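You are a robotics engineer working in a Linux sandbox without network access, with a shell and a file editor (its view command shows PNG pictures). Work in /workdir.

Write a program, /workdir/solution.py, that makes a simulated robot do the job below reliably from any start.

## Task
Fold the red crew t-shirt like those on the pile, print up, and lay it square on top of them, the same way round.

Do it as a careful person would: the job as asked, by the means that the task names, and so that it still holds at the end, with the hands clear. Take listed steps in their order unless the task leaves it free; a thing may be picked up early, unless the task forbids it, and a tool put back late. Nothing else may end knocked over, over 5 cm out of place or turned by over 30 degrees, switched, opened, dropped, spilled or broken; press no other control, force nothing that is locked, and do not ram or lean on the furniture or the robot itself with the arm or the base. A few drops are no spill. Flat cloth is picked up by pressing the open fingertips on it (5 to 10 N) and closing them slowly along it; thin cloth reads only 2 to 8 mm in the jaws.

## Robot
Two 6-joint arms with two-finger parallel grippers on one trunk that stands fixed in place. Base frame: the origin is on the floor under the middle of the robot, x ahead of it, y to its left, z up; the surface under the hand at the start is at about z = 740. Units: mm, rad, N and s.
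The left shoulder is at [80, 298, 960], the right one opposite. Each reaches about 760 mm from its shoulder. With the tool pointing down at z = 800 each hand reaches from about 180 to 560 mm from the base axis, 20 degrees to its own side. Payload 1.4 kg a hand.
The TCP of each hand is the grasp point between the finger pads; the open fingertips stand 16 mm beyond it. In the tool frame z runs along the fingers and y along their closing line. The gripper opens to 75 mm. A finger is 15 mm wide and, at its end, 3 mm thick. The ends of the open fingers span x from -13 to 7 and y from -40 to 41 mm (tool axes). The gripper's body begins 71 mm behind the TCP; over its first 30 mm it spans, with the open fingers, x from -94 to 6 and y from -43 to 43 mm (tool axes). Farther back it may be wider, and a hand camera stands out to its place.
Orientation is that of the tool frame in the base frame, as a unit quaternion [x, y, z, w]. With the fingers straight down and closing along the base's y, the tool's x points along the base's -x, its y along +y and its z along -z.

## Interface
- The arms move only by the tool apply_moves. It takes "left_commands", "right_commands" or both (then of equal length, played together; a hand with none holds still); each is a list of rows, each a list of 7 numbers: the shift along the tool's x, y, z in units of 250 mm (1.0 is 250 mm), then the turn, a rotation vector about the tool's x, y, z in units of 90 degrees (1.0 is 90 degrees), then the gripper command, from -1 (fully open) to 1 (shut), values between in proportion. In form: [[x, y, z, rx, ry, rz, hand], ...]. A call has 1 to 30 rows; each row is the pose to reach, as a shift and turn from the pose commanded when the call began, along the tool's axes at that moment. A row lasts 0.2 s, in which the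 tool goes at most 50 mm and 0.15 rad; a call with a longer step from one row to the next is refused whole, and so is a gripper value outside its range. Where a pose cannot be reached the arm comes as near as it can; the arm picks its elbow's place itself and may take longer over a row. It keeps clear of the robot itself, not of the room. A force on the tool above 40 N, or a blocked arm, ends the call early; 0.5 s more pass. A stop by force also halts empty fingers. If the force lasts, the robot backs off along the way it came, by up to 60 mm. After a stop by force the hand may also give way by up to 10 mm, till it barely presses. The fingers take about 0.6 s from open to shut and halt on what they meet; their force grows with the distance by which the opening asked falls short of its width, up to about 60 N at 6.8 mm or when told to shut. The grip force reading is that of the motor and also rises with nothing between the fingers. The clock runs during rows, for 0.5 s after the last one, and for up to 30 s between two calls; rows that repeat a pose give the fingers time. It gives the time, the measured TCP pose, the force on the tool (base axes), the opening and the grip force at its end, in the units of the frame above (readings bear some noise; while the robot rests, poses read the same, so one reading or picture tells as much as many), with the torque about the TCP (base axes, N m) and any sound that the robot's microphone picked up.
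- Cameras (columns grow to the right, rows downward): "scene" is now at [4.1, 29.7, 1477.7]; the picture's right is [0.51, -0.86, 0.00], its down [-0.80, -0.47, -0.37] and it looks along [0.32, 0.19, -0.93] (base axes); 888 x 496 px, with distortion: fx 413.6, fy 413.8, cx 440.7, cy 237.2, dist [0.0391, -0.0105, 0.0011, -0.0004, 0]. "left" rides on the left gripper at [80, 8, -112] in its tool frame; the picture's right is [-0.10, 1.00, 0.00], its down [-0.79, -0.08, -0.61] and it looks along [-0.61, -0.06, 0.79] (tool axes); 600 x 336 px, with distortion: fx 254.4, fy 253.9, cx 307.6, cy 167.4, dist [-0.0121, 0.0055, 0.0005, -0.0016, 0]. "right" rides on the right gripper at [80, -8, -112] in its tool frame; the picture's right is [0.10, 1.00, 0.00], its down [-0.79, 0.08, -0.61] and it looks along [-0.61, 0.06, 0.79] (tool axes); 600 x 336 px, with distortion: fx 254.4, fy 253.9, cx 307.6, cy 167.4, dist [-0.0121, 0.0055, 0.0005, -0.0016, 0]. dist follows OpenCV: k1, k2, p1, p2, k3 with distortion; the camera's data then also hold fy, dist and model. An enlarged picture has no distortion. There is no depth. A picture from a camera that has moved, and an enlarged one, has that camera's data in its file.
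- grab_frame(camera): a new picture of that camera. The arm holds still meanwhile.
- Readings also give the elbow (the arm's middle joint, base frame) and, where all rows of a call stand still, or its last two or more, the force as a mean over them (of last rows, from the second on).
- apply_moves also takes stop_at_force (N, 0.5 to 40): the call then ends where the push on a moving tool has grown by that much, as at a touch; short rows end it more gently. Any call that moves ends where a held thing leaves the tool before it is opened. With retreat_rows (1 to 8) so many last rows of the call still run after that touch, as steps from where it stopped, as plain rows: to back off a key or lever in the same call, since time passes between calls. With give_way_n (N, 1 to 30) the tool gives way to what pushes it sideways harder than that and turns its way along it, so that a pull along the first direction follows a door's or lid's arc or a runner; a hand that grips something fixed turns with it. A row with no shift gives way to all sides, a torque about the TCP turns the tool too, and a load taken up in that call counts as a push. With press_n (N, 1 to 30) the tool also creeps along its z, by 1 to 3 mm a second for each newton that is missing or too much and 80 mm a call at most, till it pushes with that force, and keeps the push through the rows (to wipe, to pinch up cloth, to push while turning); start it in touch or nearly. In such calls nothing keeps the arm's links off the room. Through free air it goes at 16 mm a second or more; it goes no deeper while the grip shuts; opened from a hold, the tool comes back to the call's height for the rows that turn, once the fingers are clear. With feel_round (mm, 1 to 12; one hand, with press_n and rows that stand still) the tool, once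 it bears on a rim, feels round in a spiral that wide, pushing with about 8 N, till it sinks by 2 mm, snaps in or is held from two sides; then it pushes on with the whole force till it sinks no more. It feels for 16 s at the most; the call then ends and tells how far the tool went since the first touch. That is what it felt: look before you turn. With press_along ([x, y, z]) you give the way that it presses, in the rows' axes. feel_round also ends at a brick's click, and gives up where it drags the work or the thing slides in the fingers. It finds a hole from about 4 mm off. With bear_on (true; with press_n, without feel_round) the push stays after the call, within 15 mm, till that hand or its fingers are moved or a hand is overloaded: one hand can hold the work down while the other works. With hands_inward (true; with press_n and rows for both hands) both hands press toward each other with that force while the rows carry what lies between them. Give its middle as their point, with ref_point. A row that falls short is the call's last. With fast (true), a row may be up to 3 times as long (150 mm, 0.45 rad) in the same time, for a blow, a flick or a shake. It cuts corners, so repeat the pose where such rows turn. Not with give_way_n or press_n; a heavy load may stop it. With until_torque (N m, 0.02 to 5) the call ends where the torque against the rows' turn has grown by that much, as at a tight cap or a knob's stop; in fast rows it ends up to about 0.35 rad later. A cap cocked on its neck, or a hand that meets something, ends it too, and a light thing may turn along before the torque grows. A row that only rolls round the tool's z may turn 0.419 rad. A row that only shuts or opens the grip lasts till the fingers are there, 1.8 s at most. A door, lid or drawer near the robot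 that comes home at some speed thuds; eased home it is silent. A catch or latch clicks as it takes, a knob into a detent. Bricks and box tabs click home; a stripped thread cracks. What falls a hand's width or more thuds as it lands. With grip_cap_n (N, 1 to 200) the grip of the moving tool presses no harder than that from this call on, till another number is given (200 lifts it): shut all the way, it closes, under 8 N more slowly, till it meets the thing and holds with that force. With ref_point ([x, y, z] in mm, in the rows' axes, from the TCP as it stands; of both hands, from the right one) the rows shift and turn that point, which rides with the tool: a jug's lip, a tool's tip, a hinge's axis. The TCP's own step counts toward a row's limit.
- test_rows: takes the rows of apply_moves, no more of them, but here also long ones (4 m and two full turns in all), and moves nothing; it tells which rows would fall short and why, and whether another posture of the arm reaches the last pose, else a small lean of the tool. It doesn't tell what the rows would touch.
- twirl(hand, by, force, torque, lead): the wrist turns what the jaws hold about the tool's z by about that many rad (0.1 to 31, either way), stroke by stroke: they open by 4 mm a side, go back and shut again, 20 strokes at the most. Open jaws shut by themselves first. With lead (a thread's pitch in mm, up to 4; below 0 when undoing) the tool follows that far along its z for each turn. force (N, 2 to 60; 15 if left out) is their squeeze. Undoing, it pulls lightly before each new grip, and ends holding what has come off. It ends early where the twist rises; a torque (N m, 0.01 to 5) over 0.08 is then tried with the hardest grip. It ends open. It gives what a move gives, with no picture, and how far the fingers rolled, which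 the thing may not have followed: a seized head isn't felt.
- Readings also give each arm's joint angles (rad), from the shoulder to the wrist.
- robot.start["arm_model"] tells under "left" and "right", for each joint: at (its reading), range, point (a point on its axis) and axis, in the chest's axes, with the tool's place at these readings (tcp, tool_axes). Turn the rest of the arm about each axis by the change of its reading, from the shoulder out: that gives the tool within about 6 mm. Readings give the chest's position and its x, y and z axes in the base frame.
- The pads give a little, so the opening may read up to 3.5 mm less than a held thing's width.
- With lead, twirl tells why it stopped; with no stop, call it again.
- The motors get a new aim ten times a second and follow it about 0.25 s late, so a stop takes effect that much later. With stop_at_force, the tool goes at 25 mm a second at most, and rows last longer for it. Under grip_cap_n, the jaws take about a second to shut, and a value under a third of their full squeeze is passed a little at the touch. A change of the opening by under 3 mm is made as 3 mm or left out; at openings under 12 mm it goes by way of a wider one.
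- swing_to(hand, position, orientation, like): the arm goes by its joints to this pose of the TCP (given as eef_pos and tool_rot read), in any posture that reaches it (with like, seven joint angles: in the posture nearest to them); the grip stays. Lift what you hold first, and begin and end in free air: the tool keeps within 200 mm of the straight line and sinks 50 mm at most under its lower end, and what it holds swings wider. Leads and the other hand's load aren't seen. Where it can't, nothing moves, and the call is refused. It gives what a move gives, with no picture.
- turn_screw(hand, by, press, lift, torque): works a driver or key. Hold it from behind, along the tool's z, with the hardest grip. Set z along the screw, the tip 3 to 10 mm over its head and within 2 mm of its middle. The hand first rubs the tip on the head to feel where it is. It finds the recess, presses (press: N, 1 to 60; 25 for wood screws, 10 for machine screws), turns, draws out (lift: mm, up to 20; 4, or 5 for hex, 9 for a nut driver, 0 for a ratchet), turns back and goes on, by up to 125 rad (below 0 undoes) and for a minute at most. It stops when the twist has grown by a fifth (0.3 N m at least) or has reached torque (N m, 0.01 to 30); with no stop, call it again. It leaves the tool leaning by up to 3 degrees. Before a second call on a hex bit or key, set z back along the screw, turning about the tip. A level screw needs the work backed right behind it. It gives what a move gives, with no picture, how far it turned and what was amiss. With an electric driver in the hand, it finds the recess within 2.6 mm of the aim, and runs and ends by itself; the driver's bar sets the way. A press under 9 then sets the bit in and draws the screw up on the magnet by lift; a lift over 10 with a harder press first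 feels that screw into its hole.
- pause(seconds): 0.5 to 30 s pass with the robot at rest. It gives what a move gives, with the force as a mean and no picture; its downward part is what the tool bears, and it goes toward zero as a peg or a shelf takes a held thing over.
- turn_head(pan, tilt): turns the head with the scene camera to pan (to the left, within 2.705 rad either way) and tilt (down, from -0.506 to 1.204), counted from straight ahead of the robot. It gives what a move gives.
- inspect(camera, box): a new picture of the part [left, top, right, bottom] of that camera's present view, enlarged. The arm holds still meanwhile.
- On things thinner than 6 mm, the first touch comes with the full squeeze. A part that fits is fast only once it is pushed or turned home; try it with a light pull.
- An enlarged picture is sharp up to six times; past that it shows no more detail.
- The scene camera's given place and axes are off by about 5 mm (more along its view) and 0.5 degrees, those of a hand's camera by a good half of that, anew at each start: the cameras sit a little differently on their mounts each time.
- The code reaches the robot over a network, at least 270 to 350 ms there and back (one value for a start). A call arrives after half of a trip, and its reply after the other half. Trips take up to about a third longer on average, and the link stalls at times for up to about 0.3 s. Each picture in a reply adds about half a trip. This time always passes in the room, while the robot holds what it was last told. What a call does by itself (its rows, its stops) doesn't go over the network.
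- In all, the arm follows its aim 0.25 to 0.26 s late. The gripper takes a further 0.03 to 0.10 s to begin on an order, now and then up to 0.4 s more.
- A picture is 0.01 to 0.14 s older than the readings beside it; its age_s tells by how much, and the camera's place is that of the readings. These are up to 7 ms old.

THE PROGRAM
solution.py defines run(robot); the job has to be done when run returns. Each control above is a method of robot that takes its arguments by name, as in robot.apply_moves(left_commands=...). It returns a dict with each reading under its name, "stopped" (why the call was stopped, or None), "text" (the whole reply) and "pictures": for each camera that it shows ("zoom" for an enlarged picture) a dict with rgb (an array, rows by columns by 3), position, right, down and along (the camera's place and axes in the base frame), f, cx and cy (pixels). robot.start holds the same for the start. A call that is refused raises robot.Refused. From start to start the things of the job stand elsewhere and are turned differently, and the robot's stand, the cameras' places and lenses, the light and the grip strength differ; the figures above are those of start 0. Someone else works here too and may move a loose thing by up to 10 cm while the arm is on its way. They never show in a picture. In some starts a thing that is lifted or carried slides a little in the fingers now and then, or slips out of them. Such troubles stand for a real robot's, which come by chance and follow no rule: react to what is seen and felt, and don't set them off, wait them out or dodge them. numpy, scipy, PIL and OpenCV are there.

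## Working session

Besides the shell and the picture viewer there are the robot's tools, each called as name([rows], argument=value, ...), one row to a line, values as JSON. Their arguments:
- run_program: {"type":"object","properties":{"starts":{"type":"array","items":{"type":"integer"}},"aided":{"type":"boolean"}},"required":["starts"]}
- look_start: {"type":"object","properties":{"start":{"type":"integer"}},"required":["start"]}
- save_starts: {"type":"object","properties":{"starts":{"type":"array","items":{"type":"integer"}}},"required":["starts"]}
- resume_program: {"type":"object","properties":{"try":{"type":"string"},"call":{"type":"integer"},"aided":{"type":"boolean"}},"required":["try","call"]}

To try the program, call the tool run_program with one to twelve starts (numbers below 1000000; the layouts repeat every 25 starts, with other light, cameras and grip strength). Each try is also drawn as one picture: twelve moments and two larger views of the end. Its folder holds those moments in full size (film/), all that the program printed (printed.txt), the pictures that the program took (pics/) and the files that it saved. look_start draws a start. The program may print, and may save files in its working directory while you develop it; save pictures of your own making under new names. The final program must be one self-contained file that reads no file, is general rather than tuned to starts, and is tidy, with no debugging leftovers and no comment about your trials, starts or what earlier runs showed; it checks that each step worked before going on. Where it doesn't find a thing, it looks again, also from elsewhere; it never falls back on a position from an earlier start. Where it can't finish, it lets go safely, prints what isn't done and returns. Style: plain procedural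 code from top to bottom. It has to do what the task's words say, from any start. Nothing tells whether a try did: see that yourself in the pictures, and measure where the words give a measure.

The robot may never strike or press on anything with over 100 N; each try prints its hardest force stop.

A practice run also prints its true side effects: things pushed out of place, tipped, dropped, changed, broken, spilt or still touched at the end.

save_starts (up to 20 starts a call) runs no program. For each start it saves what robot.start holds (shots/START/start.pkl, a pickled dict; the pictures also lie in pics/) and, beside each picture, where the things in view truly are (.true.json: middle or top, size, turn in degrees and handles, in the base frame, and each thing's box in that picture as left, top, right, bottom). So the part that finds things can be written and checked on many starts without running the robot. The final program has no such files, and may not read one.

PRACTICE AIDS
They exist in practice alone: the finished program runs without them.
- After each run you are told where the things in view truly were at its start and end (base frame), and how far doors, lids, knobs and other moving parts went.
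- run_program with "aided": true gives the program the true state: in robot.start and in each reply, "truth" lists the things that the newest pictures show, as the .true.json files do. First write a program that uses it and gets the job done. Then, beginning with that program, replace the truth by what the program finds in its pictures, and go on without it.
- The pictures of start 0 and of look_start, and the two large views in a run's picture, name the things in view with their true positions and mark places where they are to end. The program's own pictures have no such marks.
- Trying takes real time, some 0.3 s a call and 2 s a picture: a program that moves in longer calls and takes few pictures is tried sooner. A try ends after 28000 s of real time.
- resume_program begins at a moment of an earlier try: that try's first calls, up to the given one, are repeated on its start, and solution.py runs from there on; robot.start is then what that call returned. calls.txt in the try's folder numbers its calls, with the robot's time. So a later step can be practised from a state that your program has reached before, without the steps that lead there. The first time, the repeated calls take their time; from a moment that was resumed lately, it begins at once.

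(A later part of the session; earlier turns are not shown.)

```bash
        depth = 227 + 22 * SIDE[h] * bunched
        while True:
            seam = shirt_extent(-depth, 0, 90 * SIDE[h])
            spot = point_of(seen["mark"], -depth, SIDE[h] * np.clip(seam - 14, 70, 232))
            if depth < 130 or (spot[0] > 235 and seam > 0.8 * min(shirt_extent(40 - depth, 0, 90 * SIDE[h]), 240)):
                break
            depth -= 5
        spots[h] = spot, angle_of(seen["mark"][1]), turned(seen["mark"][1], -90 * SIDE[h])
    say('NOTE spread', bunched)
    span = min(np.linalg.norm(spots["left"][0] - spots["right"][0]) + 40, 430)
    end = np.array([248.0, np.clip(pile_corners(seen["pile"])[:, 1].max() + 297, 60, 260)]), heading(0)
    if pinch(robot, spots, 75 if bunched else 46, 8.0):
        hang_and_lay(robot, end, span, 428, 0, [(452, 468), (432, 418), (232, 263), (35, 110), (0, 14)])


def halve(robot):
    """Lifts the shirt at its waist; the hem half hangs on the near side and comes to lie underneath."""
    spots = {}
    for h in HANDS:
        depth = np.clip(shirt_extent(-100, SIDE[h] * 190, 180) + 94, 145, WAIST_FOLD)
        outline = shirt_extent(15 - depth, 0, 90 * SIDE[h])
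        # An outline wider than the shirt is the hem showing from below, which must stay out of the pinch.
        across = np.interp(outline, (120, 238, 250, 270), (98, 216, 216, 205))
        spots[h] = point_of(seen["mark"], -depth, SIDE[h] * across), angle_of(seen["mark"][1]) + 90, turned(seen["mark"][1], -90 * SIDE[h])
    say('NOTE halve')
    if pinch(robot, spots, 36, 8.0):
        end = np.array([268.0, 230.0]), heading(-5)
        hang_and_lay(robot, end, 445, 345, 90, [(465, 395), (470, 377), (450, 348), (255, 282), (20, 45), (0, 14)])


def spread_and_halve(robot):
    """Works on the shirt until it lies smooth and folded in half."""
    for attempt in range(9):
        look(robot)
        if seen["mark"] is None or abs(angle_of(seen["mark"][1])) > 50:
            spread(robot)
            continue
        lengths = np.array([shirt_extent(-100, across, 180) + 100 for across in (-170, 0, 170)])
        unevenness, skew = rumple(), angle_of(seen["mark"][1])
        say('lengths', lengths, 'unevenness', round(unevenness, 2))
        allowed = 1.0 + 0.25 * max(attempt - 2, 0)
        in_place = abs(skew + 5) < 7 and np.linalg.norm(seen["mark"][0] - [435, 212]) < 45
        if in_place and max(unevenness, np.abs(lengths - WAIST_FOLD + 4).max() / 13) < allowed:
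            return
        if np.median(lengths) < 215 or (unevenness < 1.3 * allowed and abs(skew) < 12):
            halve(robot)
        else:
            spread(robot)
    raise Failed("the shirt does not come to lie smooth and folded in half")


# ---------------------------------------------------------------- sliding the pile

def push_track(pile, goal):
    """The track along which one fingertip pushes the pile to the goal, the way of the pushed side, and how hard that is (up to 1)."""
    middle, up = pile
    turn = wrap(angle_of(goal[1]) - angle_of(up))
    push = heading(angle_of(goal[0] - middle) - turn / 2)
    length = max(np.linalg.norm(goal[0] - middle), 1.0) / np.sinc(turn / 360)
    sides = [(s * up, PILE_HALF_LENGTH, PILE_HALF_WIDTH - 35) for s in (-1, 1)]
    sides += [(s * left_of(up), PILE_HALF_WIDTH, PILE_HALF_LENGTH - 35) for s in (-1, 1)]
    normal, depth, usable = max(sides, key=lambda side: side[0] @ push)
    # The pile turns by the push's lever over the square of its radius of gyration for each mm that it slides.
    offset = -(120.0 ** 2 * np.radians(turn) / length + depth * (left_of(normal) @ push)) / (normal @ push)
    lever = np.clip(offset, -usable, usable) * left_of(normal) - (depth + 6) * normal
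    track = [middle + length * s * np.sinc(s * turn / 360) * turned(push, s * turn / 2) + turned(lever + 12 * push * (s > 0), s * turn)
             for s in np.linspace(0, 1, 6)]
    strain = max(abs(offset) / usable, np.degrees(np.arccos(min(normal @ push, 1.0))) / 25)
    return [track[0] - 26 * normal, *track, track[-1] - 40 * turned(normal, turn)], angle_of(normal), strain


def slide_pile(robot, goal):
    """Pushes the pile with the shut right hand, slanted so that only its tip touches, low on the pile's side."""
    picture, pile = photo(robot), seen["pile"]
    before = print_on(picture, pile)
    seen["cloth"] = colours(from_above(picture, TABLE + 4))[0]
    track, way, _ = push_track(pile, goal)
    turn = wrap(angle_of(goal[1]) - angle_of(pile[1]))
    if 35 < way < 135:
        yaws, slant = (0, 0), (0, 14)
    elif -60 < way <= 35:
        yaws, slant = (way + 90, way + 90), (0, -14)
    else:
        yaws, slant = (wrap(way + 180), wrap(way + 180) + 0.8 * turn), (-15, 0)
    points = [(max(x, 222), y, TABLE + 4, yaw) for (x, y), yaw in zip(track, np.linspace(*yaws, len(track)))]
    slant = {"right": slant}
    carry(robot, {"right": [(330, -480, 990, -20), (*points[0][:2], TABLE + 190, yaws[0])]}, step=49, opening=0, slant=slant)
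    if not disturbed(robot):
        if carry(robot, {"right": points[:-1]}, step=18, slant=slant):
            carry(robot, {"right": points[-1:]}, slant=slant)
        carry(robot, {"right": [(*tip_of("right")[:2], TABLE + 170, yaws[1])]}, slant=slant)
        seen["pile"] = goal
    park(robot)
    after = print_on(photo(robot), seen["pile"])
    if before and after:
        turn = angle_of(after[1]) - angle_of(before[1])
        seen["pile"] = after[0] + turned(pile[0] - before[0], turn), turned(pile[1], turn)
    say('NOTE slid', (seen["pile"][0] - goal[0]).round(), round(angle_of(seen["pile"][1]) - angle_of(goal[1])))


def awkwardness(pile):
    """By how many mm the pile lies too far off for the left hand, too near to the robot or too near to the halved shirt."""
    corner = point_of(pile, -165, -120)
    return max(np.linalg.norm(from_shoulder("left", corner)) - 630, 285 - corner[0], (pile_corners(pile)[:, 1].max() + 55) / 2, 0.0)


def fetch_pile(robot, home):
    """Slides the pile to where both hands reach it and from where one push takes it home again."""
    options = []
    for goal in [(np.array([x, y], float), heading(a)) for x in range(460, 591, 10) for y in range(-360, -239, 10) for a in range(-50, -25, 4)]:
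        if awkwardness(goal) < 25:
            strain = max(push_track(seen["pile"], goal)[2], push_track(goal, home)[2])
            cost = 200 * max(strain, 0.8) + 600 * max(strain, 1.0) + 2 * awkwardness(goal)
            options.append((cost + 0.2 * abs(goal[0][0] - 505) + 0.5 * abs(angle_of(goal[1]) + 38), goal))
    slide_pile(robot, min(options, key=lambda option: option[0])[1])


def is_home(home, distance, degrees):
    return np.linalg.norm(seen["pile"][0] - home[0]) < distance and abs(wrap(angle_of(seen["pile"][1]) - angle_of(home[1]))) < degrees


def return_pile(robot, home):
    for _ in range(3):
        if not is_home(home, 32, 20):
            slide_pile(robot, (home[0], seen["pile"][1]) if is_home(home, 90, 15) else home)
    if not is_home(home, 45, 27):
        raise Failed("the pile is not back in its place")


# ---------------------------------------------------------------- folding the sides

def fold_onto_pile(robot):
    """Drapes the halved shirt on the pile, its left side first. False if the shirt is still on the table."""
    mark, pile = seen["mark"], seen["pile"]
    say('TARGET', *pile[0].round(1), angle_of(pile[1]))
    stations = {"left": P['a'] - shirt_extent(0, -SIDE_FOLD, 180), "right": min(shirt_extent(0, -SIDE_FOLD, 0), SHOULDER) - 34}
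    spots = {"left": (point_of(mark, stations["left"], -SIDE_FOLD), -20, mark[1]),
             "right": (point_of(mark, stations["right"], -SIDE_FOLD), angle_of(mark[1]) + 20, -mark[1])}
    if not pinch(robot, spots, P['open'], 9.0, thickness=3.6):
        return False

    # (leftwards of the pile's middle, height): the left side is dragged flat, then the chest is rolled back over it.
    path = [(-140, 510), (-105, 385), *P['turn'], (-62, 60), (-120, 20)]
    ways = {}
    for h in HANDS:
        along = stations[h] - P['stretch'] * SIDE[h]
        yaw = min(angle_of(pile[1]) - 20, -55) if h == "left" else angle_of(pile[1]) + 20
        ways[h] = [(*point_of(mark, along + 20, 50 - SIDE_FOLD), TABLE + 110, yaw_of(h)),
                   (*(mark[0] + along * heading(-20) + [20, -30]), TABLE + 330, -20 - 20 * SIDE[h]),
                   (*(mark[0] + along * heading(-30) + [20, -140]), PILE_TOP + 520, -30 - 20 * SIDE[h])]
        ways[h] += [(*point_of(pile, along - PILE_MIDDLE - 2, leftwards), PILE_TOP + z, yaw) for leftwards, z in path]
    slant = {"right": (25, 0)}
    if not carry(robot, {h: way[:4] for h, way in ways.items()}, step=32, slant=slant) or not all(map(holds, HANDS)):
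        put_back(robot)
        return False
    log('hanging')
    snap(robot)
    if not (carry(robot, {h: way[4:7] for h, way in ways.items()}, step=25, slant=slant)
            and carry(robot, {h: way[7:] for h, way in ways.items()}, step=22, slant=slant)) and tip_of("left")[2] > PILE_TOP + 70:
        put_back(robot)
        return False
    snap(robot)
    let_go(robot)
    park(robot)
    return True


def put_back(robot):
    """Lays whatever the hands still hold down on the free part of the table."""
    say('NOTE put back')
    if any(map(holds, HANDS)):
        if tip_of("left")[1] < 0:
            carry(robot, {h: [(*point_of(([450, -40], heading(-30)), -140 * SIDE[h], 0), PILE_TOP + 520, -30 - 20 * SIDE[h])] for h in HANDS})
        carry(robot, {h: [(*point_of(([440, y], heading(-15)), -140 * SIDE[h], 0), z, -10 - 20 * SIDE[h])
                          for y, z in ((240, tip_of(h)[2]), (60, TABLE + 25))] for h in HANDS})
    let_go(robot)


def check_fold(robot):
    picture, pile = photo(robot), seen["pile"]
    mark = print_on(picture, pile)
    if mark is None:
        raise Failed("no print shows on top of the pile")
    along, across = relative(pile, GRID[morph(colours(from_above(picture, PILE_TOP + 5))[0], cv2.MORPH_OPEN, 6)])
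    say('NOTE check', np.round(relative(pile, mark[0])), round(angle_of(mark[1]) - angle_of(pile[1])), np.round([along.max(), along.min(), across.max(), across.min()]))
    if abs(relative(pile, mark[0])[1]) > 30 or mark[1] @ pile[1] < np.cos(np.radians(12)):
        raise Failed("the shirt lies folded on the pile, but not square")
    if max(along.max() - PILE_HALF_LENGTH, -along.min() - PILE_HALF_LENGTH - 15, np.abs(across).max() - PILE_HALF_WIDTH) > 25:
        raise Failed("the shirt lies folded on the pile, but stands out beyond it")


# ---------------------------------------------------------------- the job

def run(robot):
    now.update(robot.start)
    seen.clear()
    for hand in HANDS:
        aim[hand], grip[hand] = measured(hand), 75.0
    variant(robot)
    home = None
    try:
        for _ in range(8):
            spread_and_halve(robot)
            if awkwardness(seen["pile"]) > 45:
                home = home or seen["pile"]
                fetch_pile(robot, home)
            elif fold_onto_pile(robot):
                check_fold(robot)
                break
        else:
            raise Failed("the shirt is not on the pile")
    except (Failed, robot.Refused) as trouble:
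        print("Not done:", trouble)
        if any(map(holds, HANDS)):
            put_back(robot)
    try:
        park(robot)
        if home:
            return_pile(robot, home)
    except (Failed, robot.Refused) as trouble:
        print("Not done:", trouble)
E
cat > dev/var.py <<'E'

T1, T2 = [(140, 315), (140, 235)], [(172, 290), (147, 235)]
VARIANTS = {
    0: dict(turn=T2, stretch=5, a=20, open=62),
    7: dict(turn=T2, stretch=10, a=20, open=62),
    9: dict(turn=T2, stretch=5, a=14, open=62),
    10: dict(turn=T2, stretch=10, a=14, open=62),
    12: dict(turn=T1, stretch=5, a=20, open=62),
    13: dict(turn=T1, stretch=10, a=20, open=62),
    14: dict(turn=T1, stretch=5, a=14, open=62),
    15: dict(turn=T1, stretch=10, a=14, open=62),
    16: dict(turn=T2, stretch=5, a=20, open=55),
    17: dict(turn=T2, stretch=10, a=20, open=55),
    18: dict(turn=T2, stretch=5, a=14, open=55),
    19: dict(turn=T2, stretch=10, a=14, open=55),
}
def variant(robot):
    P.clear(); P.update(VARIANTS.get(which(robot), VARIANTS[0]), gyr=1); say(P)
E
cat > dev/mk.sh <<'E'
#!/bin/bash
cd /workdir; cat dev/main.py dev/dbg.py dev/var.py > solution.py; python3 -m py_compile solution.py && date
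E
dev/mk.sh
cat > dev/t8.py <<'E'
"""dry run of solution.py, fed with the pictures of run 010"""
import sys,os,glob,pickle,time; sys.path.insert(0,'/workdir/dev'); os.chdir('/tmp'); starts=[int(a) for a in sys.argv[1:]]; sys.argv=sys.argv[:1]
src=open('/workdir/dev/fake.py').read().replace("S.run(r)","test(S,r)").replace("if cam[2]<762 or","if").replace("worst[0]<0.02","worst[0]<0.02 and worst[1][2]>750").replace("s.d[h+'_tool_rot']=list","s.d[h+'_gripper_width']=max(4.5,37.5*(1-r[6]));s.d[h+'_tool_rot']=list")
exec(src)
from tv import load
def test(S,r):
    S.say=lambda *a:print(*a); S.log_extra=lambda r:None; S.snap=lambda r:None
    d=f'/workdir/runs/010_start{N}/pics'; zs=[load(f) for f in sorted(glob.glob(d+'/*_zoom.png'))]; sc=load(sorted(glob.glob(d+'/*_scene.png'))[1])
    if 'AGAIN' not in open(d+'/../log.txt').read(): del zs[1]
    k=[0]
    r.grab_frame=lambda **kw:{'pictures':{'scene':sc}}; r.inspect=lambda **kw:{'pictures':{'zoom':zs[min(k[0],len(zs)-1)]}}
    lg,cr=S.let_go,S.carry
    def let_go(r): lg(r); k[0]+=1
    def carry(r,w,step=40,**kw):
        if step==18: k[0]+=1
        return cr(r,w,step,**kw)
    S.let_go,S.carry=let_go,carry
    t=time.time(); S.run(r); print('cpu',time.time()-t)
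for N in starts:
    print('=====',N); run(N)
E
python3 dev/t8.py 11 4 2>&1 | cut -c1-200 | uniq | head -90
```

```text
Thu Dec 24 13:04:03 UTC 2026
===== 11
{'turn': [(172, 290), (147, 235)], 'stretch': 5, 'a': 20, 'open': 62, 'gyr': 1}
camera [ 163.55073529  419.5         890.          159.91985294 -408.5
  890.        ] [-0.06307957 -0.37828747 -0.56910473 -0.70765635  0.15522599  0.45604759] 0.6072788787889731
pile (array([ 479.36192794, -356.12295951]), -4.80394741604929) 11.317111061609591
rumple [596.05694215 123.07076152] 4 creases 13972.0 shoulders 77.0 neck 95.0 seams 188.0
lengths [286. 302. 309.] unevenness 4.66
NOTE spread True
pinch {'left': (array([333., 328.]), 4, 4, 0), 'right': (array([ 407., -122.]), 4, 4, 0)}
disturbed 0.0
pile (array([ 479.46109801, -356.04925644]), -4.457040063151035) 12.215004492856927
rumple [492.8195391   85.24247235] -4 creases 224.0 shoulders 165.0 neck 191.0 seams 236.0
lengths [288. 301. 306.] unevenness 0.18
NOTE halve
pinch {'left': (array([340., 314.]), 86, 86, 0), 'right': (array([ 307., -114.]), 86, 86, 0)}
disturbed 0.0
pile (array([ 479.28266625, -356.17339775]), -4.878383588093665) 11.140259196845232
rumple [427.07019837 180.82362983] -5 creases 1244.0 shoulders 166.0 neck 195.0 seams 245.0
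lengths [161. 163. 163.] unevenness 0.41
disturbed 0.0
NOTE slid [10.  4.] 0
pile (array([ 516.68389361, -270.30770279]), -37.44407482738615) 3.546860652083991
rumple [427.07200267 180.82534552] -5 creases 1264.0 shoulders 166.0 neck 194.0 seams 245.0
lengths [159. 163. 162.] unevenness 0.42
TARGET 516.7 -270.3 -37.44407482738615
pinch {'left': (array([276.,  58.]), -20, -20, 0), 'right': (array([548.,  35.]), 15, 15, 26)}
disturbed 0.0
NOTE check [-29. -17.] 5 [ 177. -202.  157. -160.]
disturbed 0.0
NOTE slid [ 3. -3.] -3
cpu 2.389570713043213
start 11 time 125.39999999999998
===== 4
{'turn': [(172, 290), (147, 235)], 'stretch': 5, 'a': 20, 'open': 62, 'gyr': 1}
camera [ 162.42272727  407.          890.          154.94090909 -414.
  890.        ] [ 0.0983078   0.29635078  0.21543943  0.17990952 -0.13710024  1.31227006] 0.9767661108362052
pile (array([ 451.84866678, -348.02074554]), 1.700219233893373) 12.505195294843888
rumple [539.91173681 155.07120092] 1 creases 14824.0 shoulders 75.0 neck 94.0 seams 190.0
lengths [284. 304. 311.] unevenness 4.94
NOTE spread True
pinch {'left': (array([286., 371.]), 1, 1, 0), 'right': (array([341., -82.]), 1, 1, 0)}
disturbed 0.0
pile (array([ 451.96488717, -348.45426251]), 1.7399965660159784) 13.13501045541189
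rumple [549.44011295 181.23210256] 13 creases 7680.0 shoulders 107.0 neck 140.0 seams 184.0
lengths [393. 341. 301.] unevenness 3.0
NOTE spread False
pinch {'left': (array([285., 326.]), 13, 13, 0), 'right': (array([374., -73.]), 13, 13, 0)}
disturbed 0.0
pile (array([ 452.07896815, -348.35276608]), 1.650609944431026) 12.880062519759676
rumple [454.78327001  98.1615584 ] 1 creases 56.0 shoulders 158.0 neck 191.0 seams 243.0
lengths [245. 246. 238.] unevenness 0.45
NOTE halve
pinch {'left': (array([280., 310.]), 91, 91, 0), 'right': (array([ 290., -122.]), 91, 91, 0)}
disturbed 0.0
pile (array([ 452.02567442, -348.11665411]), 1.7905983081404362) 12.77348719520861
rumple [421.38868886 188.76125223] -5 creases 268.0 shoulders 168.0 neck 194.0 seams 242.0
lengths [162. 160. 156.] unevenness 0.09
disturbed 0.0
NOTE slid [-8.  5.] 2
pile (array([ 487.56390678, -259.65794032]), -27.681511806684803) 7.727071056035063
rumple [421.41730693 188.80247763] -5 creases 392.0 shoulders 168.0 neck 196.0 seams 242.0
lengths [160. 160. 156.] unevenness 0.13
TARGET 487.6 -259.7 -27.681511806684803
pinch {'left': (array([269.,  66.]), -20, -20, 2), 'right': (array([543.,  43.]), 15, 15, 26)}
disturbed 0.0
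  !! camera left [190. 100. 859.]
NOTE check [-13. -29.] 1 [ 187. -201.  140. -184.]
Not done: the shirt lies folded on the pile, but stands out beyond it
disturbed 0.0
NOTE slid [12. -2.] -7
cpu 3.011791467666626
start 4 time 152.6
```

```bash
cd /workdir; ls; cat dev/mk.sh; cat dev/main.py
```

```text
__pycache__
dev
pics
runs
shots
solution.py
start0
#!/bin/bash
cd /workdir; cat dev/main.py dev/dbg.py dev/var.py > solution.py; python3 -m py_compile solution.py && date
"""Folds the loose t-shirt and lays it on the pile.

1. The shirt is lifted by its side seams and drawn out flat on the table, print up.
2. It is lifted at the waist and laid down again, which folds the hem half under.
3. The pile, which only the right arm reaches, is slid to where both arms do.
4. The shirt is lifted along its right fold line and draped on the pile, which folds both sides under.
5. The pile is slid back to its place.

Lengths are in mm and angles in degrees, in the base frame. A "place" is a pair of a point and a direction to the collar.
"""
import cv2
import numpy as np
from scipy import ndimage, optimize, stats
from scipy.spatial.transform import Rotation as Rot, Slerp

HANDS = ("left", "right")
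SIDE = {"left": 1.0, "right": -1.0}
DOWN = np.diag([-1.0, 1.0, -1.0])
TIP = np.array([-3.0, 0.0, 16.0])
BOARD = np.array([[160.0, 411.5, 890.0], [160.0, -411.5, 890.0]])  # front corners of the board that carries the arms

TABLE = 740.0
PILE_TOP = 779.0
PILE_HALF_LENGTH = 186.0
PILE_HALF_WIDTH = 143.0
PILE_MIDDLE = 14.5  # this and the next three are counted from the round emblem of the print
WAIST_FOLD = 170.0
SIDE_FOLD = 135.0
SHOULDER = 167.0

CELL = 2.0
GRID = np.stack(np.meshgrid(np.arange(960.0, 100.0, -CELL), np.arange(820.0, -820.0, -CELL), indexing="ij"), -1)

now = {}   # the newest readings
aim = {}   # hand -> commanded position and axes
grip = {}  # hand -> commanded opening
seen = {}  # what the last look showed


class Failed(Exception):
    pass


# ---------------------------------------------------------------- geometry

def unit(v):
    return np.asarray(v, float) / max(np.linalg.norm(v), 1e-9)


def at(xy, z):
    return np.array([xy[0], xy[1], z], float)


def left_of(v):
    return np.array([-v[1], v[0]])


def angle_of(v):
    return float(np.degrees(np.arctan2(v[1], v[0])))


def heading(degrees):
    return np.array([np.cos(np.radians(degrees)), np.sin(np.radians(degrees))])


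def turned(v, degrees):
    return heading(degrees) @ [v, left_of(v)]


def wrap(degrees):
    return (degrees + 180.0) % 360.0 - 180.0


def point_of(place, along, leftwards):
    return place[0] + along * place[1] + leftwards * left_of(place[1])


def relative(place, points):
    return (points - place[0]) @ place[1], (points - place[0]) @ left_of(place[1])


def pile_corners(pile, margin=0.0):
    return np.array([point_of(pile, a * (PILE_HALF_LENGTH + margin), b * (PILE_HALF_WIDTH + margin)) for a in (-1, 1) for b in (-1, 1)])


def from_shoulder(hand, p):
    return np.array([p[0] - 60.0, p[1] - 300.0 * SIDE[hand]])


def joints(hand, p, R):
    """The arm's joint angles for a tool pose, and its least room (rad or dm) to joint limits, the board and the table."""
    w = p - 166.2 * R[:, 2] - 44.0 * R[:, 0] - [60.0, 300.0 * SIDE[hand], 960.0]
    out = unit([w[0], w[1], 0.0])
    across = np.array([-out[1], out[0], 0.0])
    pitch = np.arctan2(-R[2, 2], R[:, 2] @ out)
    r, h = w @ out - 74.0 * np.cos(pitch) - 20.0, w[2] + 74.0 * np.sin(pitch)
    d = np.hypot(r, h)
    if d > 513.0:
        return None, (513.0 - d) / 100.0
    elbow = np.arccos(np.clip((264.0 ** 2 + 252.2 ** 2 - d * d) / (2 * 264.0 * 252.2), -1, 1))
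    q2 = np.arctan2(r, h) - np.arccos(np.clip((264.0 ** 2 + d * d - 252.2 ** 2) / (2 * 264.0 * d), -1, 1))
    q4 = pitch - (q2 - elbow + np.pi / 2) - 0.240
    q5 = np.arcsin(np.clip(R[:, 2] @ across, -1, 1))
    x0 = -np.sin(pitch) * out - [0, 0, np.cos(pitch)]
    q6 = np.arctan2(np.cross(x0, R[:, 0]) @ R[:, 2], x0 @ R[:, 0])
    q = np.array([np.arctan2(out[1], out[0]), q2, elbow + 0.0975, q4, q5, q6])
    room = min(2.059 - q2, q2 + 1.536, (513.0 - d) / 100.0, q[2] - 0.3, 1.536 - abs(q4), 1.536 - abs(q5), 2.059 - abs(q6),
               (w[:2] @ unit(from_shoulder(hand, p)) - 45.0) / 100.0)
    for offset, radius in (((80, 0, -112), 26), ((-44, 0, -135), 36), ((0, 45, -90), 10), ((0, -45, -90), 10)):
        x, y, z = p + R @ offset
        room = min(room, (min(max(x - 160, abs(y) - 420, z - 900), z - TABLE) - radius) / 100.0)
    return q, room


def tool(hand, p, yaw, tilt, lean, sway=0.0):
    """Tool axes for fingers turned by yaw, tilted about their closing line, swayed along it and leaning away from the shoulder."""
    bearing = angle_of(from_shoulder(hand, p))
    turn = np.clip(yaw - bearing, -112.0, 112.0)
    return (Rot.from_euler("ZYZ", [bearing, -lean, turn], degrees=True) * Rot.from_euler("YX", [-tilt, sway], degrees=True)).as_matrix() @ DOWN


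def pose(hand, p, yaw, tilt=0.0, sway=0.0):
    """The most upright tool axes with which the fingertips reach p."""
    options = []
    for lean in sorted(range(-30, 150, 2), key=abs):
        R = tool(hand, p, yaw, tilt, lean, sway)
        options.append((joints(hand, p - R @ TIP, R)[1], R))
        if options[-1][0] > 0.07:
            break
    return max(options, key=lambda option: option[0])[1]


def pinch_pose(hand, xy, yaw):
    """Tool axes and yaw for a pinch at xy, as near to the given yaw as the arm's reach allows."""
    bearing = angle_of(from_shoulder(hand, xy))
    options = []
    for change in range(0, 121, 6):
        other = yaw + np.clip(bearing - yaw, -change, change)
        options += [(change + 0.6 * abs(tilt), other, tilt, 0) for tilt in range(-26, 43, 2)]
        options += [(change + 2.0 * abs(lean), other, 0, lean) for lean in range(-4, 9, 2)]
    for _, other, tilt, lean in sorted(options):
        R = tool(hand, xy, other, tilt, lean)
        p = at(xy, TABLE + 5) - R @ TIP
        if joints(hand, p, R)[1] > 0.05 and joints(hand, p + [0, 0, 58], R)[1] > 0.02:
            return R, other
    raise Failed("a place to pinch is out of reach")


def pressed(hand, p, R, force):
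    """The pose to command so that the soft joints press the fingertips down at (p, R) with that force."""
    q = joints(hand, p, R)[0]
    out = at(heading(np.degrees(q[0])), 0.0)
    shoulder = np.array([60.0, 300.0 * SIDE[hand], 960.0]) + 20.0 * out
    elbow = shoulder + 264.0 * (np.sin(q[1]) * out + [0.0, 0.0, np.cos(q[1])])
    tip = p + R @ TIP
    for pivot, stiffness in ((p - 166.0 * R[:, 2], 25e3), (elbow, 90e3), (shoulder, 90e3)):
        turn = Rot.from_rotvec(np.cross(tip - pivot, [0.0, 0.0, -force]) / stiffness).as_matrix()
        p, R = pivot + turn @ (p - pivot), turn @ R
    return p - [0.0, 0.0, force / 2], R


# ---------------------------------------------------------------- seeing

def project(picture, points):
    d = points - picture["position"]
    depth = np.maximum(d @ picture["along"], 1.0)
    x, y = d @ picture["right"] / depth, d @ picture["down"] / depth
    if "dist" in picture:
        k1, k2, p1, p2, k3 = picture["dist"]
        r2 = np.minimum(x * x + y * y, 3.0)
        gain = 1 + k1 * r2 + k2 * r2 ** 2 + k3 * r2 ** 3
        x, y = x * gain + 2 * p1 * x * y + p2 * (r2 + 2 * x * x), y * gain + p1 * (r2 + 2 * y * y) + 2 * p2 * x * y
    return np.stack([picture["cx"] + picture["f"] * x, picture["cy"] + picture.get("fy", picture["f"]) * y], -1)


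def from_above(picture, z, grid=GRID):
    """The picture's colours at the grid's points on the level z."""
    pixels = project(picture, np.dstack([grid, np.full(grid.shape[:2], z)])).astype(np.float32)
    return cv2.remap(picture["rgb"].astype(np.float32), pixels[..., 0], pixels[..., 1], cv2.INTER_LINEAR)


def corrected(picture, error):
    turn = Rot.from_rotvec(error[3:])
    return dict(picture, position=picture["position"] + error[:3], **{axis: turn.apply(picture[axis]) for axis in ("right", "down", "along")})


def brightening(picture, xs, ys, axis):
    grey = np.log(from_above(picture, BOARD[0, 2], np.dstack(np.meshgrid(xs, ys, indexing="ij"))).mean(2) + 8.0)
    return ndimage.gaussian_filter1d(ndimage.uniform_filter1d(grey, 3, axis=1 - axis), 2, axis=axis, order=1)


def camera_error(picture):
    """Shift and turn that set the head camera right, from where it sees the front corners of the robot's own dark board."""
    near, ys = np.arange(-28.0, 28.0, 0.5), np.arange(-380.0, 381.0, 10.0)
    rise = brightening(picture, BOARD[0, 0] + near, ys, 0)
    peaks = (rise > 0.4 * rise.max(0)) & (rise >= ndimage.maximum_filter1d(rise, 9, axis=0))
    edge = BOARD[0, 0] + near[np.argmax(peaks, axis=0)]
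    slope = stats.theilslopes(edge, ys)[0]
    corners = BOARD.copy()
    for corner in corners:
        corner[0] = np.median(edge - slope * ys) + slope * corner[1]
        outwards = corner[1] + np.sign(corner[1]) * near
        corner[1] = outwards[np.argmax(brightening(picture, corner[0] - np.arange(4.0, 20.0, 2.0), outwards, 1).mean(0))]
    pixels = project(picture, corners)
    usual = np.array([4.0, 4.0, 6.0, 0.007, 0.007, 0.007])
    fit = optimize.least_squares(lambda v: [*(project(corrected(picture, v * usual), BOARD) - pixels).ravel() / 0.4, *v], np.zeros(6))
    say('camera', corners.ravel(), fit.x, fit.cost)
    return fit.x * usual if fit.cost < 12 else np.zeros(6)


def aim_head(robot, pan, tilt):
    robot.turn_head(pan=pan, tilt=tilt)
    picture = robot.grab_frame(camera="scene")["pictures"]["scene"]
    pixels = project(picture, np.array([[x, y, TABLE] for x in (150.0, 900.0) for y in (-800.0, 780.0)]))
    size = picture["rgb"].shape[1::-1]
    box = [int(v) for v in (*np.clip(pixels.min(0), 0, size), *np.clip(pixels.max(0), 0, size))]
    seen.update(head=(pan, tilt), error=camera_error(picture), box=box)


def photo(robot):
    """An enlarged head picture of the table."""
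    reply = robot.inspect(camera="scene", box=seen["box"])
    log_truth(reply)
    return corrected(reply["pictures"]["zoom"], seen["error"])


def morph(mask, operation, radius):
    size = 2 * int(round(radius / CELL)) + 1
    return cv2.morphologyEx(mask.astype(np.uint8), operation, cv2.getStructuringElement(cv2.MORPH_ELLIPSE, (size, size))) > 0


def area(mask):
    return mask.sum() * CELL ** 2


def blobs(mask, least_area):
    labels, count = ndimage.label(mask)
    return sorted((m for m in (labels == i + 1 for i in range(count)) if area(m) >= least_area), key=area, reverse=True)


def run_length(mask, start, way):
    """How far the mask reaches from start in the given direction."""
    points = start + np.arange(0.0, 900.0)[None, :, None] * way + np.arange(-8, 9, 4)[:, None, None] * left_of(way)
    covered = ndimage.map_coordinates(mask.astype(np.uint8), np.moveaxis((GRID[0, 0] - points) / CELL, -1, 0), order=0)
    return float(np.median(np.argmin(covered, axis=1)))


def colours(view):
    """Masks of the cloth and of the white and the yellow of its print."""
    r, g, b = np.moveaxis(cv2.GaussianBlur(view, (0, 0), 0.7) + 4.0, -1, 0)
    red = (r > 1.45 * g) & (r > 1.3 * b)
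    cloth = morph(ndimage.binary_fill_holes(morph(red, cv2.MORPH_CLOSE, 4)), cv2.MORPH_OPEN, 4)
    if not cloth.any():
        return cloth, cloth, cloth
    ink = morph(cloth, cv2.MORPH_ERODE, 6) & (g > 0.58 * r) & (g > 1.9 * np.median(g[cloth]))
    return cloth, ink & (b > 0.68 * g), ink & (b < 0.58 * g)


def prints(white, yellow):
    """The place of each print's round emblem, which stands above a white and a yellow line of text."""
    found = []
    for word in blobs(morph(yellow, cv2.MORPH_CLOSE, 8), 500):
        foot = GRID[word].mean(0)
        ink = GRID[white] - foot
        ink = ink[np.linalg.norm(ink, axis=1) < 145]
        if len(ink) < 200:
            continue
        turns = angle_of(ink.mean(0)) + np.arange(-25, 25.1, 0.5)
        lines = np.array([np.histogram(ink @ heading(t), 300, (-150, 150))[0] for t in turns], float)
        sharpness = np.square(ndimage.gaussian_filter1d(lines, 2)).sum(1)
        up = heading(turns[np.argmax(ndimage.gaussian_filter1d(sharpness, 3))])
        emblem = ink[ink @ up > 52]
        across = np.mean(np.percentile(emblem @ left_of(up), [3, 97])) if len(emblem) > 60 else 0.0
        found.append((point_of((foot, up), 90.0, across), up))
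    return found


def find_pile(picture):
    """The place of the pile's middle: it has the print with a straight edge at half the pile's width to its right."""
    cloth, white, yellow = colours(from_above(picture, PILE_TOP))
    pile, least = None, 45.0
    for emblem, up in prints(white, yellow):
        heights = np.arange(-110.0, 111.0, 10.0)
        edge = np.array([run_length(cloth, emblem + h * up, -left_of(up)) for h in heights])
        slope, width = np.polyfit(heights, edge, 1)
        misfit = abs(width - PILE_HALF_WIDTH) + 3 * np.std(edge - slope * heights) + 100 * abs(slope)
        if misfit < least:
            pile, least = (emblem + PILE_MIDDLE * up, up), misfit
    say('pile', pile and (pile[0], angle_of(pile[1])), least)
    return pile


def covered_by(picture, pile):
    """Mask of the part of the table that the pile hides."""
    eye, corners = picture["position"], pile_corners(pile, 7.0)
    behind = eye[:2] + (corners - eye[:2]) * (eye[2] - TABLE) / (eye[2] - PILE_TOP)
    cells = np.round((GRID[0, 0] - np.vstack([corners, behind])) / CELL).astype(np.int32)[:, ::-1]
    return cv2.fillConvexPoly(np.zeros(GRID.shape[:2], np.uint8), cv2.convexHull(cells), 1) > 0


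def look(robot):
    """Notes the pile, the loose shirt's outline and its print in `seen`, turning the head if one of them does not show."""
    park(robot)
    found = False
    for head in ((0.0, 1.0), (0.2, 1.06), (-0.2, 1.06), (0.0, 1.0)):
        if seen.get("head") != head:
            aim_head(robot, *head)
        picture = photo(robot)
        pile = find_pile(picture) or seen.get("pile")
        if pile is None:
            continue
        view = from_above(picture, TABLE + 4)
        cloth, white, yellow = colours(view)
        loose = cloth & ~covered_by(picture, pile)
        pieces = blobs(morph(loose, cv2.MORPH_OPEN, 12), 15000)
        found = bool(pieces)
        if found:
            shirt = morph(pieces[0], cv2.MORPH_DILATE, 12) & loose
            marks = prints(white & shirt, yellow & shirt)
            seen.update(pile=pile, cloth=cloth, shirt=shirt, mark=marks[0] if marks else None, red=view[..., 0], ink=white | yellow)
            if marks:
                break
    if not found:
        raise Failed("the shirt or the pile is not in view")


def disturbed(robot):
    """Whether cloth now lies where there was none at the last look."""
    cloth = colours(from_above(photo(robot), TABLE + 4))[0]
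    say('disturbed', area(cloth & ~morph(seen["cloth"], cv2.MORPH_DILATE, 10)))
    return area(cloth & ~morph(seen["cloth"], cv2.MORPH_DILATE, 10)) > 1500


def shirt_extent(along, leftwards, degrees):
    """How far the shirt reaches from that point of its print, in a direction counted from the collar's."""
    return run_length(seen["shirt"], point_of(seen["mark"], along, leftwards), turned(seen["mark"][1], degrees))


def rumple():
    """How far the shirt's chest is from lying open and smooth; up to 1 is good."""
< truncated lines 351-453 >
... not caught."""
    for attempt in range(3):
        points = {h: xy + 7.0 * attempt * inward for h, (xy, _, inward) in spots.items()}
        poses = {h: pinch_pose(h, points[h], spots[h][1]) for h in spots}
        say('pinch', {h: (points[h].round(), round(spots[h][1]), round(poses[h][1]), round(np.degrees(np.arccos(-poses[h][0][2, 2] * .999999)))) for h in spots})
        touch = {}
        for h, xy in points.items():
            sag = 3.0 + 6.0 * (np.linalg.norm(from_shoulder(h, xy)) / 620.0) ** 2
            touch[h] = at(xy, TABLE + sag) - poses[h][0] @ TIP, poses[h][0]
        width = min(opening + 5.0 * attempt, 75.0)
        if attempt == 0:
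            carry(robot, {h: [(max(xy[0], 280), xy[1], TABLE + 134, poses[h][1])] for h, xy in points.items()}, step=49, opening=width)
        send(robot, {h: [(*aim[h], width)] * (attempt > 0) + [(p + [0, 0, 55], R, width)] for h, (p, R) in touch.items()})
        log('hover')
        if attempt == 0 and disturbed(robot):
            return False
        send(robot, {h: [(p + [0, 0, dz], R, width) for dz in (32, 17, 8, 2)] + [(*pressed(h, p, R, push), width) for push in (2.0, 4.0, 6.0)]
                     for h, (p, R) in touch.items()})
        log('touched')
        more = {h: np.clip(force + attempt - now[h + "_force"][2], 0.0, 6.0) for h in spots}
        send(robot, {h: [(*pressed(h, p, R, 6.0 + more[h] * share), g) for share, g in ((0.5, width), (1.0, width), (1.0, 0.0))]
                     for h, (p, R) in touch.items()}, grip_cap_n=45)
        log('closed')
        send(robot, {h: [(p + [0, 0, 14], R, 0.0)] for h, (p, R) in touch.items()}, step=20)
        log('raised')
        spots = {h: spots[h] for h in spots if now[h + "_gripper_width"] < thickness}
        if not spots:
            break
    if not all(map(holds, HANDS)):
        let_go(robot)
    return all(map(holds, HANDS))


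def let_go(robot):
    log('down')
    send(robot, {h: [(*aim[h], 30.0)] for h in HANDS})
    carry(robot, {h: [(*(tip_of(h) - 25 * aim[h][1][:, 2] + [0, 0, 35]), yaw_of(h))] for h in HANDS}, step=25)
    log('released')


# ---------------------------------------------------------------- spreading and halving

def hang_and_lay(robot, end, span, drop, yaw, path):
    """Lets the held shirt hang free, then draws it down towards the robot along path, given as (ahead of end, height)."""
    ways = {}
    for h in HANDS:
        p = tip_of(h)
        ways[h] = [(max(p[0] + 20, 290), p[1], TABLE + 90, yaw_of(h))]
        ways[h] += [(*point_of(end, ahead, SIDE[h] * span / 2), TABLE + z, yaw + angle_of(end[1]))
                    for ahead, z in [(290, drop - 60), (370, drop + 60), *path]]
    if not carry(robot, {h: way[:4] for h, way in ways.items()}):
        carry(robot, {h: way[3:4] for h, way in ways.items()})
    log('hanging')
    snap(robot)
    if not carry(robot, {h: way[4:] for h, way in ways.items()}, step=32):
        carry(robot, {h: way[-2:] for h, way in ways.items()})
    let_go(robot)


def spread(robot):
    """Lifts the shirt by its side seams, well below the waist, so that its upper half falls open."""
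    if seen["mark"] is None or abs(angle_of(seen["mark"][1])) > 50:
        points = GRID[seen["shirt"]]
        near = points[points[:, 0] < points[:, 0].min() + 90]
        seen["mark"] = near[np.argmin(np.linalg.norm(near - near.mean(0), axis=1))] + [225, 0], heading(0)
    bunched = shirt_extent(0, 0, 0) + shirt_extent(0, 0, 180) < 430 and shirt_extent(0, 0, 0) < 135
    spots = {}
    for h in HANDS:
        depth = 227 + 22 * SIDE[h] * bunched
        while True:
            seam = shirt_extent(-depth, 0, 90 * SIDE[h])
            spot = point_of(seen["mark"], -depth, SIDE[h] * np.clip(seam - 14, 70, 232))
            if depth < 130 or (spot[0] > 235 and seam > 0.8 * min(shirt_extent(40 - depth, 0, 90 * SIDE[h]), 240)):
                break
            depth -= 5
        spots[h] = spot, angle_of(seen["mark"][1]), turned(seen["mark"][1], -90 * SIDE[h])
    say('NOTE spread', bunched)
    span = min(np.linalg.norm(spots["left"][0] - spots["right"][0]) + 40, 430)
    end = np.array([248.0, np.clip(pile_corners(seen["pile"])[:, 1].max() + 297, 60, 260)]), heading(0)
    if pinch(robot, spots, 75 if bunched else 46, 8.0):
        hang_and_lay(robot, end, span, 428, 0, [(452, 468), (432, 418), (232, 263), (35, 110), (0, 14)])


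def halve(robot):
    """Lifts the shirt at its waist; the hem half hangs on the near side and comes to lie underneath."""
    spots = {}
    for h in HANDS:
        depth = np.clip(shirt_extent(-100, SIDE[h] * 190, 180) + 94, 145, WAIST_FOLD)
        outline = shirt_extent(15 - depth, 0, 90 * SIDE[h])
        # An outline wider than the shirt is the hem showing from below, which must stay out of the pinch.
        across = np.interp(outline, (120, 238, 250, 270), (98, 216, 216, 205))
        spots[h] = point_of(seen["mark"], -depth, SIDE[h] * across), angle_of(seen["mark"][1]) + 90, turned(seen["mark"][1], -90 * SIDE[h])
    say('NOTE halve')
    if pinch(robot, spots, 36, 8.0):
        end = np.array([268.0, 230.0]), heading(-5)
        hang_and_lay(robot, end, 445, 345, 90, [(465, 395), (470, 377), (450, 348), (255, 282), (20, 45), (0, 14)])


def spread_and_halve(robot):
    """Works on the shirt until it lies smooth and folded in half."""
    for attempt in range(9):
        look(robot)
        if seen["mark"] is None or abs(angle_of(seen["mark"][1])) > 50:
            spread(robot)
            continue
        lengths = np.array([shirt_extent(-100, across, 180) + 100 for across in (-170, 0, 170)])
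        unevenness, skew = rumple(), angle_of(seen["mark"][1])
        say('lengths', lengths, 'unevenness', round(unevenness, 2))
        allowed = 1.0 + 0.25 * max(attempt - 2, 0)
        in_place = abs(skew + 5) < 7 and np.linalg.norm(seen["mark"][0] - [435, 212]) < 45
        if in_place and max(unevenness, np.abs(lengths - WAIST_FOLD + 4).max() / 13) < allowed:
            return
        if np.median(lengths) < 215 or (unevenness < 1.3 * allowed and abs(skew) < 12):
            halve(robot)
        else:
            spread(robot)
    raise Failed("the shirt does not come to lie smooth and folded in half")


# ---------------------------------------------------------------- sliding the pile

def push_track(pile, goal):
    """The track along which one fingertip pushes the pile to the goal, the way of the pushed side, and how hard that is (up to 1)."""
    middle, up = pile
    turn = wrap(angle_of(goal[1]) - angle_of(up))
    push = heading(angle_of(goal[0] - middle) - turn / 2)
    length = max(np.linalg.norm(goal[0] - middle), 1.0) / np.sinc(turn / 360)
    sides = [(s * up, PILE_HALF_LENGTH, PILE_HALF_WIDTH - 35) for s in (-1, 1)]
    sides += [(s * left_of(up), PILE_HALF_WIDTH, PILE_HALF_LENGTH - 35) for s in (-1, 1)]
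    normal, depth, usable = max(sides, key=lambda side: side[0] @ push)
    # The pile turns by the push's lever over the square of its radius of gyration for each mm that it slides.
    offset = -(120.0 ** 2 * np.radians(turn) / length + depth * (left_of(normal) @ push)) / (normal @ push)
    lever = np.clip(offset, -usable, usable) * left_of(normal) - (depth + 6) * normal
    track = [middle + length * s * np.sinc(s * turn / 360) * turned(push, s * turn / 2) + turned(lever + 12 * push * (s > 0), s * turn)
             for s in np.linspace(0, 1, 6)]
    strain = max(abs(offset) / usable, np.degrees(np.arccos(min(normal @ push, 1.0))) / 25)
    return [track[0] - 26 * normal, *track, track[-1] - 40 * turned(normal, turn)], angle_of(normal), strain


def slide_pile(robot, goal):
    """Pushes the pile with the shut right hand, slanted so that only its tip touches, low on the pile's side."""
    picture, pile = photo(robot), seen["pile"]
    before = print_on(picture, pile)
    seen["cloth"] = colours(from_above(picture, TABLE + 4))[0]
    track, way, _ = push_track(pile, goal)
    turn = wrap(angle_of(goal[1]) - angle_of(pile[1]))
    if 35 < way < 135:
        yaws, slant = (0, 0), (0, 14)
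    elif -60 < way <= 35:
        yaws, slant = (way + 90, way + 90), (0, -14)
    else:
        yaws, slant = (wrap(way + 180), wrap(way + 180) + 0.8 * turn), (-15, 0)
    points = [(max(x, 222), y, TABLE + 4, yaw) for (x, y), yaw in zip(track, np.linspace(*yaws, len(track)))]
    slant = {"right": slant}
    carry(robot, {"right": [(330, -480, 990, -20), (*points[0][:2], TABLE + 190, yaws[0])]}, step=49, opening=0, slant=slant)
    if not disturbed(robot):
        if carry(robot, {"right": points[:-1]}, step=18, slant=slant):
            carry(robot, {"right": points[-1:]}, slant=slant)
        carry(robot, {"right": [(*tip_of("right")[:2], TABLE + 170, yaws[1])]}, slant=slant)
        seen["pile"] = goal
    park(robot)
    after = print_on(photo(robot), seen["pile"])
    if before and after:
        turn = angle_of(after[1]) - angle_of(before[1])
        seen["pile"] = after[0] + turned(pile[0] - before[0], turn), turned(pile[1], turn)
    say('NOTE slid', (seen["pile"][0] - goal[0]).round(), round(angle_of(seen["pile"][1]) - angle_of(goal[1])))


def awkwardness(pile):
    """By how many mm the pile lies too far off for the left hand, too near to the robot or too near to the halved shirt."""
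    corner = point_of(pile, -165, -120)
    return max(np.linalg.norm(from_shoulder("left", corner)) - 630, 285 - corner[0], (pile_corners(pile)[:, 1].max() + 55) / 2, 0.0)


def fetch_pile(robot, home):
    """Slides the pile to where both hands reach it and from where one push takes it home again."""
    options = []
    for goal in [(np.array([x, y], float), heading(a)) for x in range(460, 591, 10) for y in range(-360, -239, 10) for a in range(-50, -25, 4)]:
        if awkwardness(goal) < 25:
            strain = max(push_track(seen["pile"], goal)[2], push_track(goal, home)[2])
            cost = 200 * max(strain, 0.8) + 600 * max(strain, 1.0) + 2 * awkwardness(goal)
            options.append((cost + 0.2 * abs(goal[0][0] - 505) + 0.5 * abs(angle_of(goal[1]) + 38), goal))
    slide_pile(robot, min(options, key=lambda option: option[0])[1])


def is_home(home, distance, degrees):
    return np.linalg.norm(seen["pile"][0] - home[0]) < distance and abs(wrap(angle_of(seen["pile"][1]) - angle_of(home[1]))) < degrees


def return_pile(robot, home):
    for _ in range(3):
        if not is_home(home, 32, 20):
            slide_pile(robot, (home[0], seen["pile"][1]) if is_home(home, 90, 15) else home)
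    if not is_home(home, 45, 27):
        raise Failed("the pile is not back in its place")


# ---------------------------------------------------------------- folding the sides

def fold_onto_pile(robot):
    """Drapes the halved shirt on the pile, its left side first. False if the shirt is still on the table."""
    mark, pile = seen["mark"], seen["pile"]
    say('TARGET', *pile[0].round(1), angle_of(pile[1]))
    stations = {"left": P['a'] - shirt_extent(0, -SIDE_FOLD, 180), "right": min(shirt_extent(0, -SIDE_FOLD, 0), SHOULDER) - 34}
    spots = {"left": (point_of(mark, stations["left"], -SIDE_FOLD), -20, mark[1]),
             "right": (point_of(mark, stations["right"], -SIDE_FOLD), angle_of(mark[1]) + 20, -mark[1])}
    if not pinch(robot, spots, P['open'], 9.0, thickness=3.6):
        return False

    # (leftwards of the pile's middle, height): the left side is dragged flat, then the chest is rolled back over it.
    path = [(-140, 510), (-105, 385), *P['turn'], (-62, 60), (-120, 20)]
    ways = {}
    for h in HANDS:
        along = stations[h] - P['stretch'] * SIDE[h]
        yaw = min(angle_of(pile[1]) - 20, -55) if h == "left" else angle_of(pile[1]) + 20
        ways[h] = [(*point_of(mark, along + 20, 50 - SIDE_FOLD), TABLE + 110, yaw_of(h)),
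                   (*(mark[0] + along * heading(-20) + [20, -30]), TABLE + 330, -20 - 20 * SIDE[h]),
                   (*(mark[0] + along * heading(-30) + [20, -140]), PILE_TOP + 520, -30 - 20 * SIDE[h])]
        ways[h] += [(*point_of(pile, along - PILE_MIDDLE - 2, leftwards), PILE_TOP + z, yaw) for leftwards, z in path]
    slant = {"right": (25, 0)}
    if not carry(robot, {h: way[:4] for h, way in ways.items()}, step=32, slant=slant) or not all(map(holds, HANDS)):
        put_back(robot)
        return False
    log('hanging')
    snap(robot)
    if not (carry(robot, {h: way[4:7] for h, way in ways.items()}, step=25, slant=slant)
            and carry(robot, {h: way[7:] for h, way in ways.items()}, step=22, slant=slant)) and tip_of("left")[2] > PILE_TOP + 70:
        put_back(robot)
        return False
    snap(robot)
    let_go(robot)
    park(robot)
    return True


def put_back(robot):
    """Lays whatever the hands still hold down on the free part of the table."""
    say('NOTE put back')
    if any(map(holds, HANDS)):
        if tip_of("left")[1] < 0:
            carry(robot, {h: [(*point_of(([450, -40], heading(-30)), -140 * SIDE[h], 0), PILE_TOP + 520, -30 - 20 * SIDE[h])] for h in HANDS})
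        carry(robot, {h: [(*point_of(([440, y], heading(-15)), -140 * SIDE[h], 0), z, -10 - 20 * SIDE[h])
                          for y, z in ((240, tip_of(h)[2]), (60, TABLE + 25))] for h in HANDS})
    let_go(robot)


def check_fold(robot):
    picture, pile = photo(robot), seen["pile"]
    mark = print_on(picture, pile)
    if mark is None:
        raise Failed("no print shows on top of the pile")
    along, across = relative(pile, GRID[morph(colours(from_above(picture, PILE_TOP + 5))[0], cv2.MORPH_OPEN, 6)])
    say('NOTE check', np.round(relative(pile, mark[0])), round(angle_of(mark[1]) - angle_of(pile[1])), np.round([along.max(), along.min(), across.max(), across.min()]))
    if abs(relative(pile, mark[0])[1]) > 30 or mark[1] @ pile[1] < np.cos(np.radians(12)):
        raise Failed("the shirt lies folded on the pile, but not square")
    if max(along.max() - PILE_HALF_LENGTH, -along.min() - PILE_HALF_LENGTH - 15, np.abs(across).max() - PILE_HALF_WIDTH) > 25:
        raise Failed("the shirt lies folded on the pile, but stands out beyond it")


# ---------------------------------------------------------------- the job

def run(robot):
    now.update(robot.start)
    seen.clear()
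    for hand in HANDS:
        aim[hand], grip[hand] = measured(hand), 75.0
    variant(robot)
    home = None
    try:
        for _ in range(8):
            spread_and_halve(robot)
            if awkwardness(seen["pile"]) > 45:
                home = home or seen["pile"]
                fetch_pile(robot, home)
            elif fold_onto_pile(robot):
                check_fold(robot)
                break
        else:
            raise Failed("the shirt is not on the pile")
    except (Failed, robot.Refused) as trouble:
        print("Not done:", trouble)
        if any(map(holds, HANDS)):
            put_back(robot)
    try:
        park(robot)
        if home:
            return_pile(robot, home)
    except (Failed, robot.Refused) as trouble:
        print("Not done:", trouble)
```

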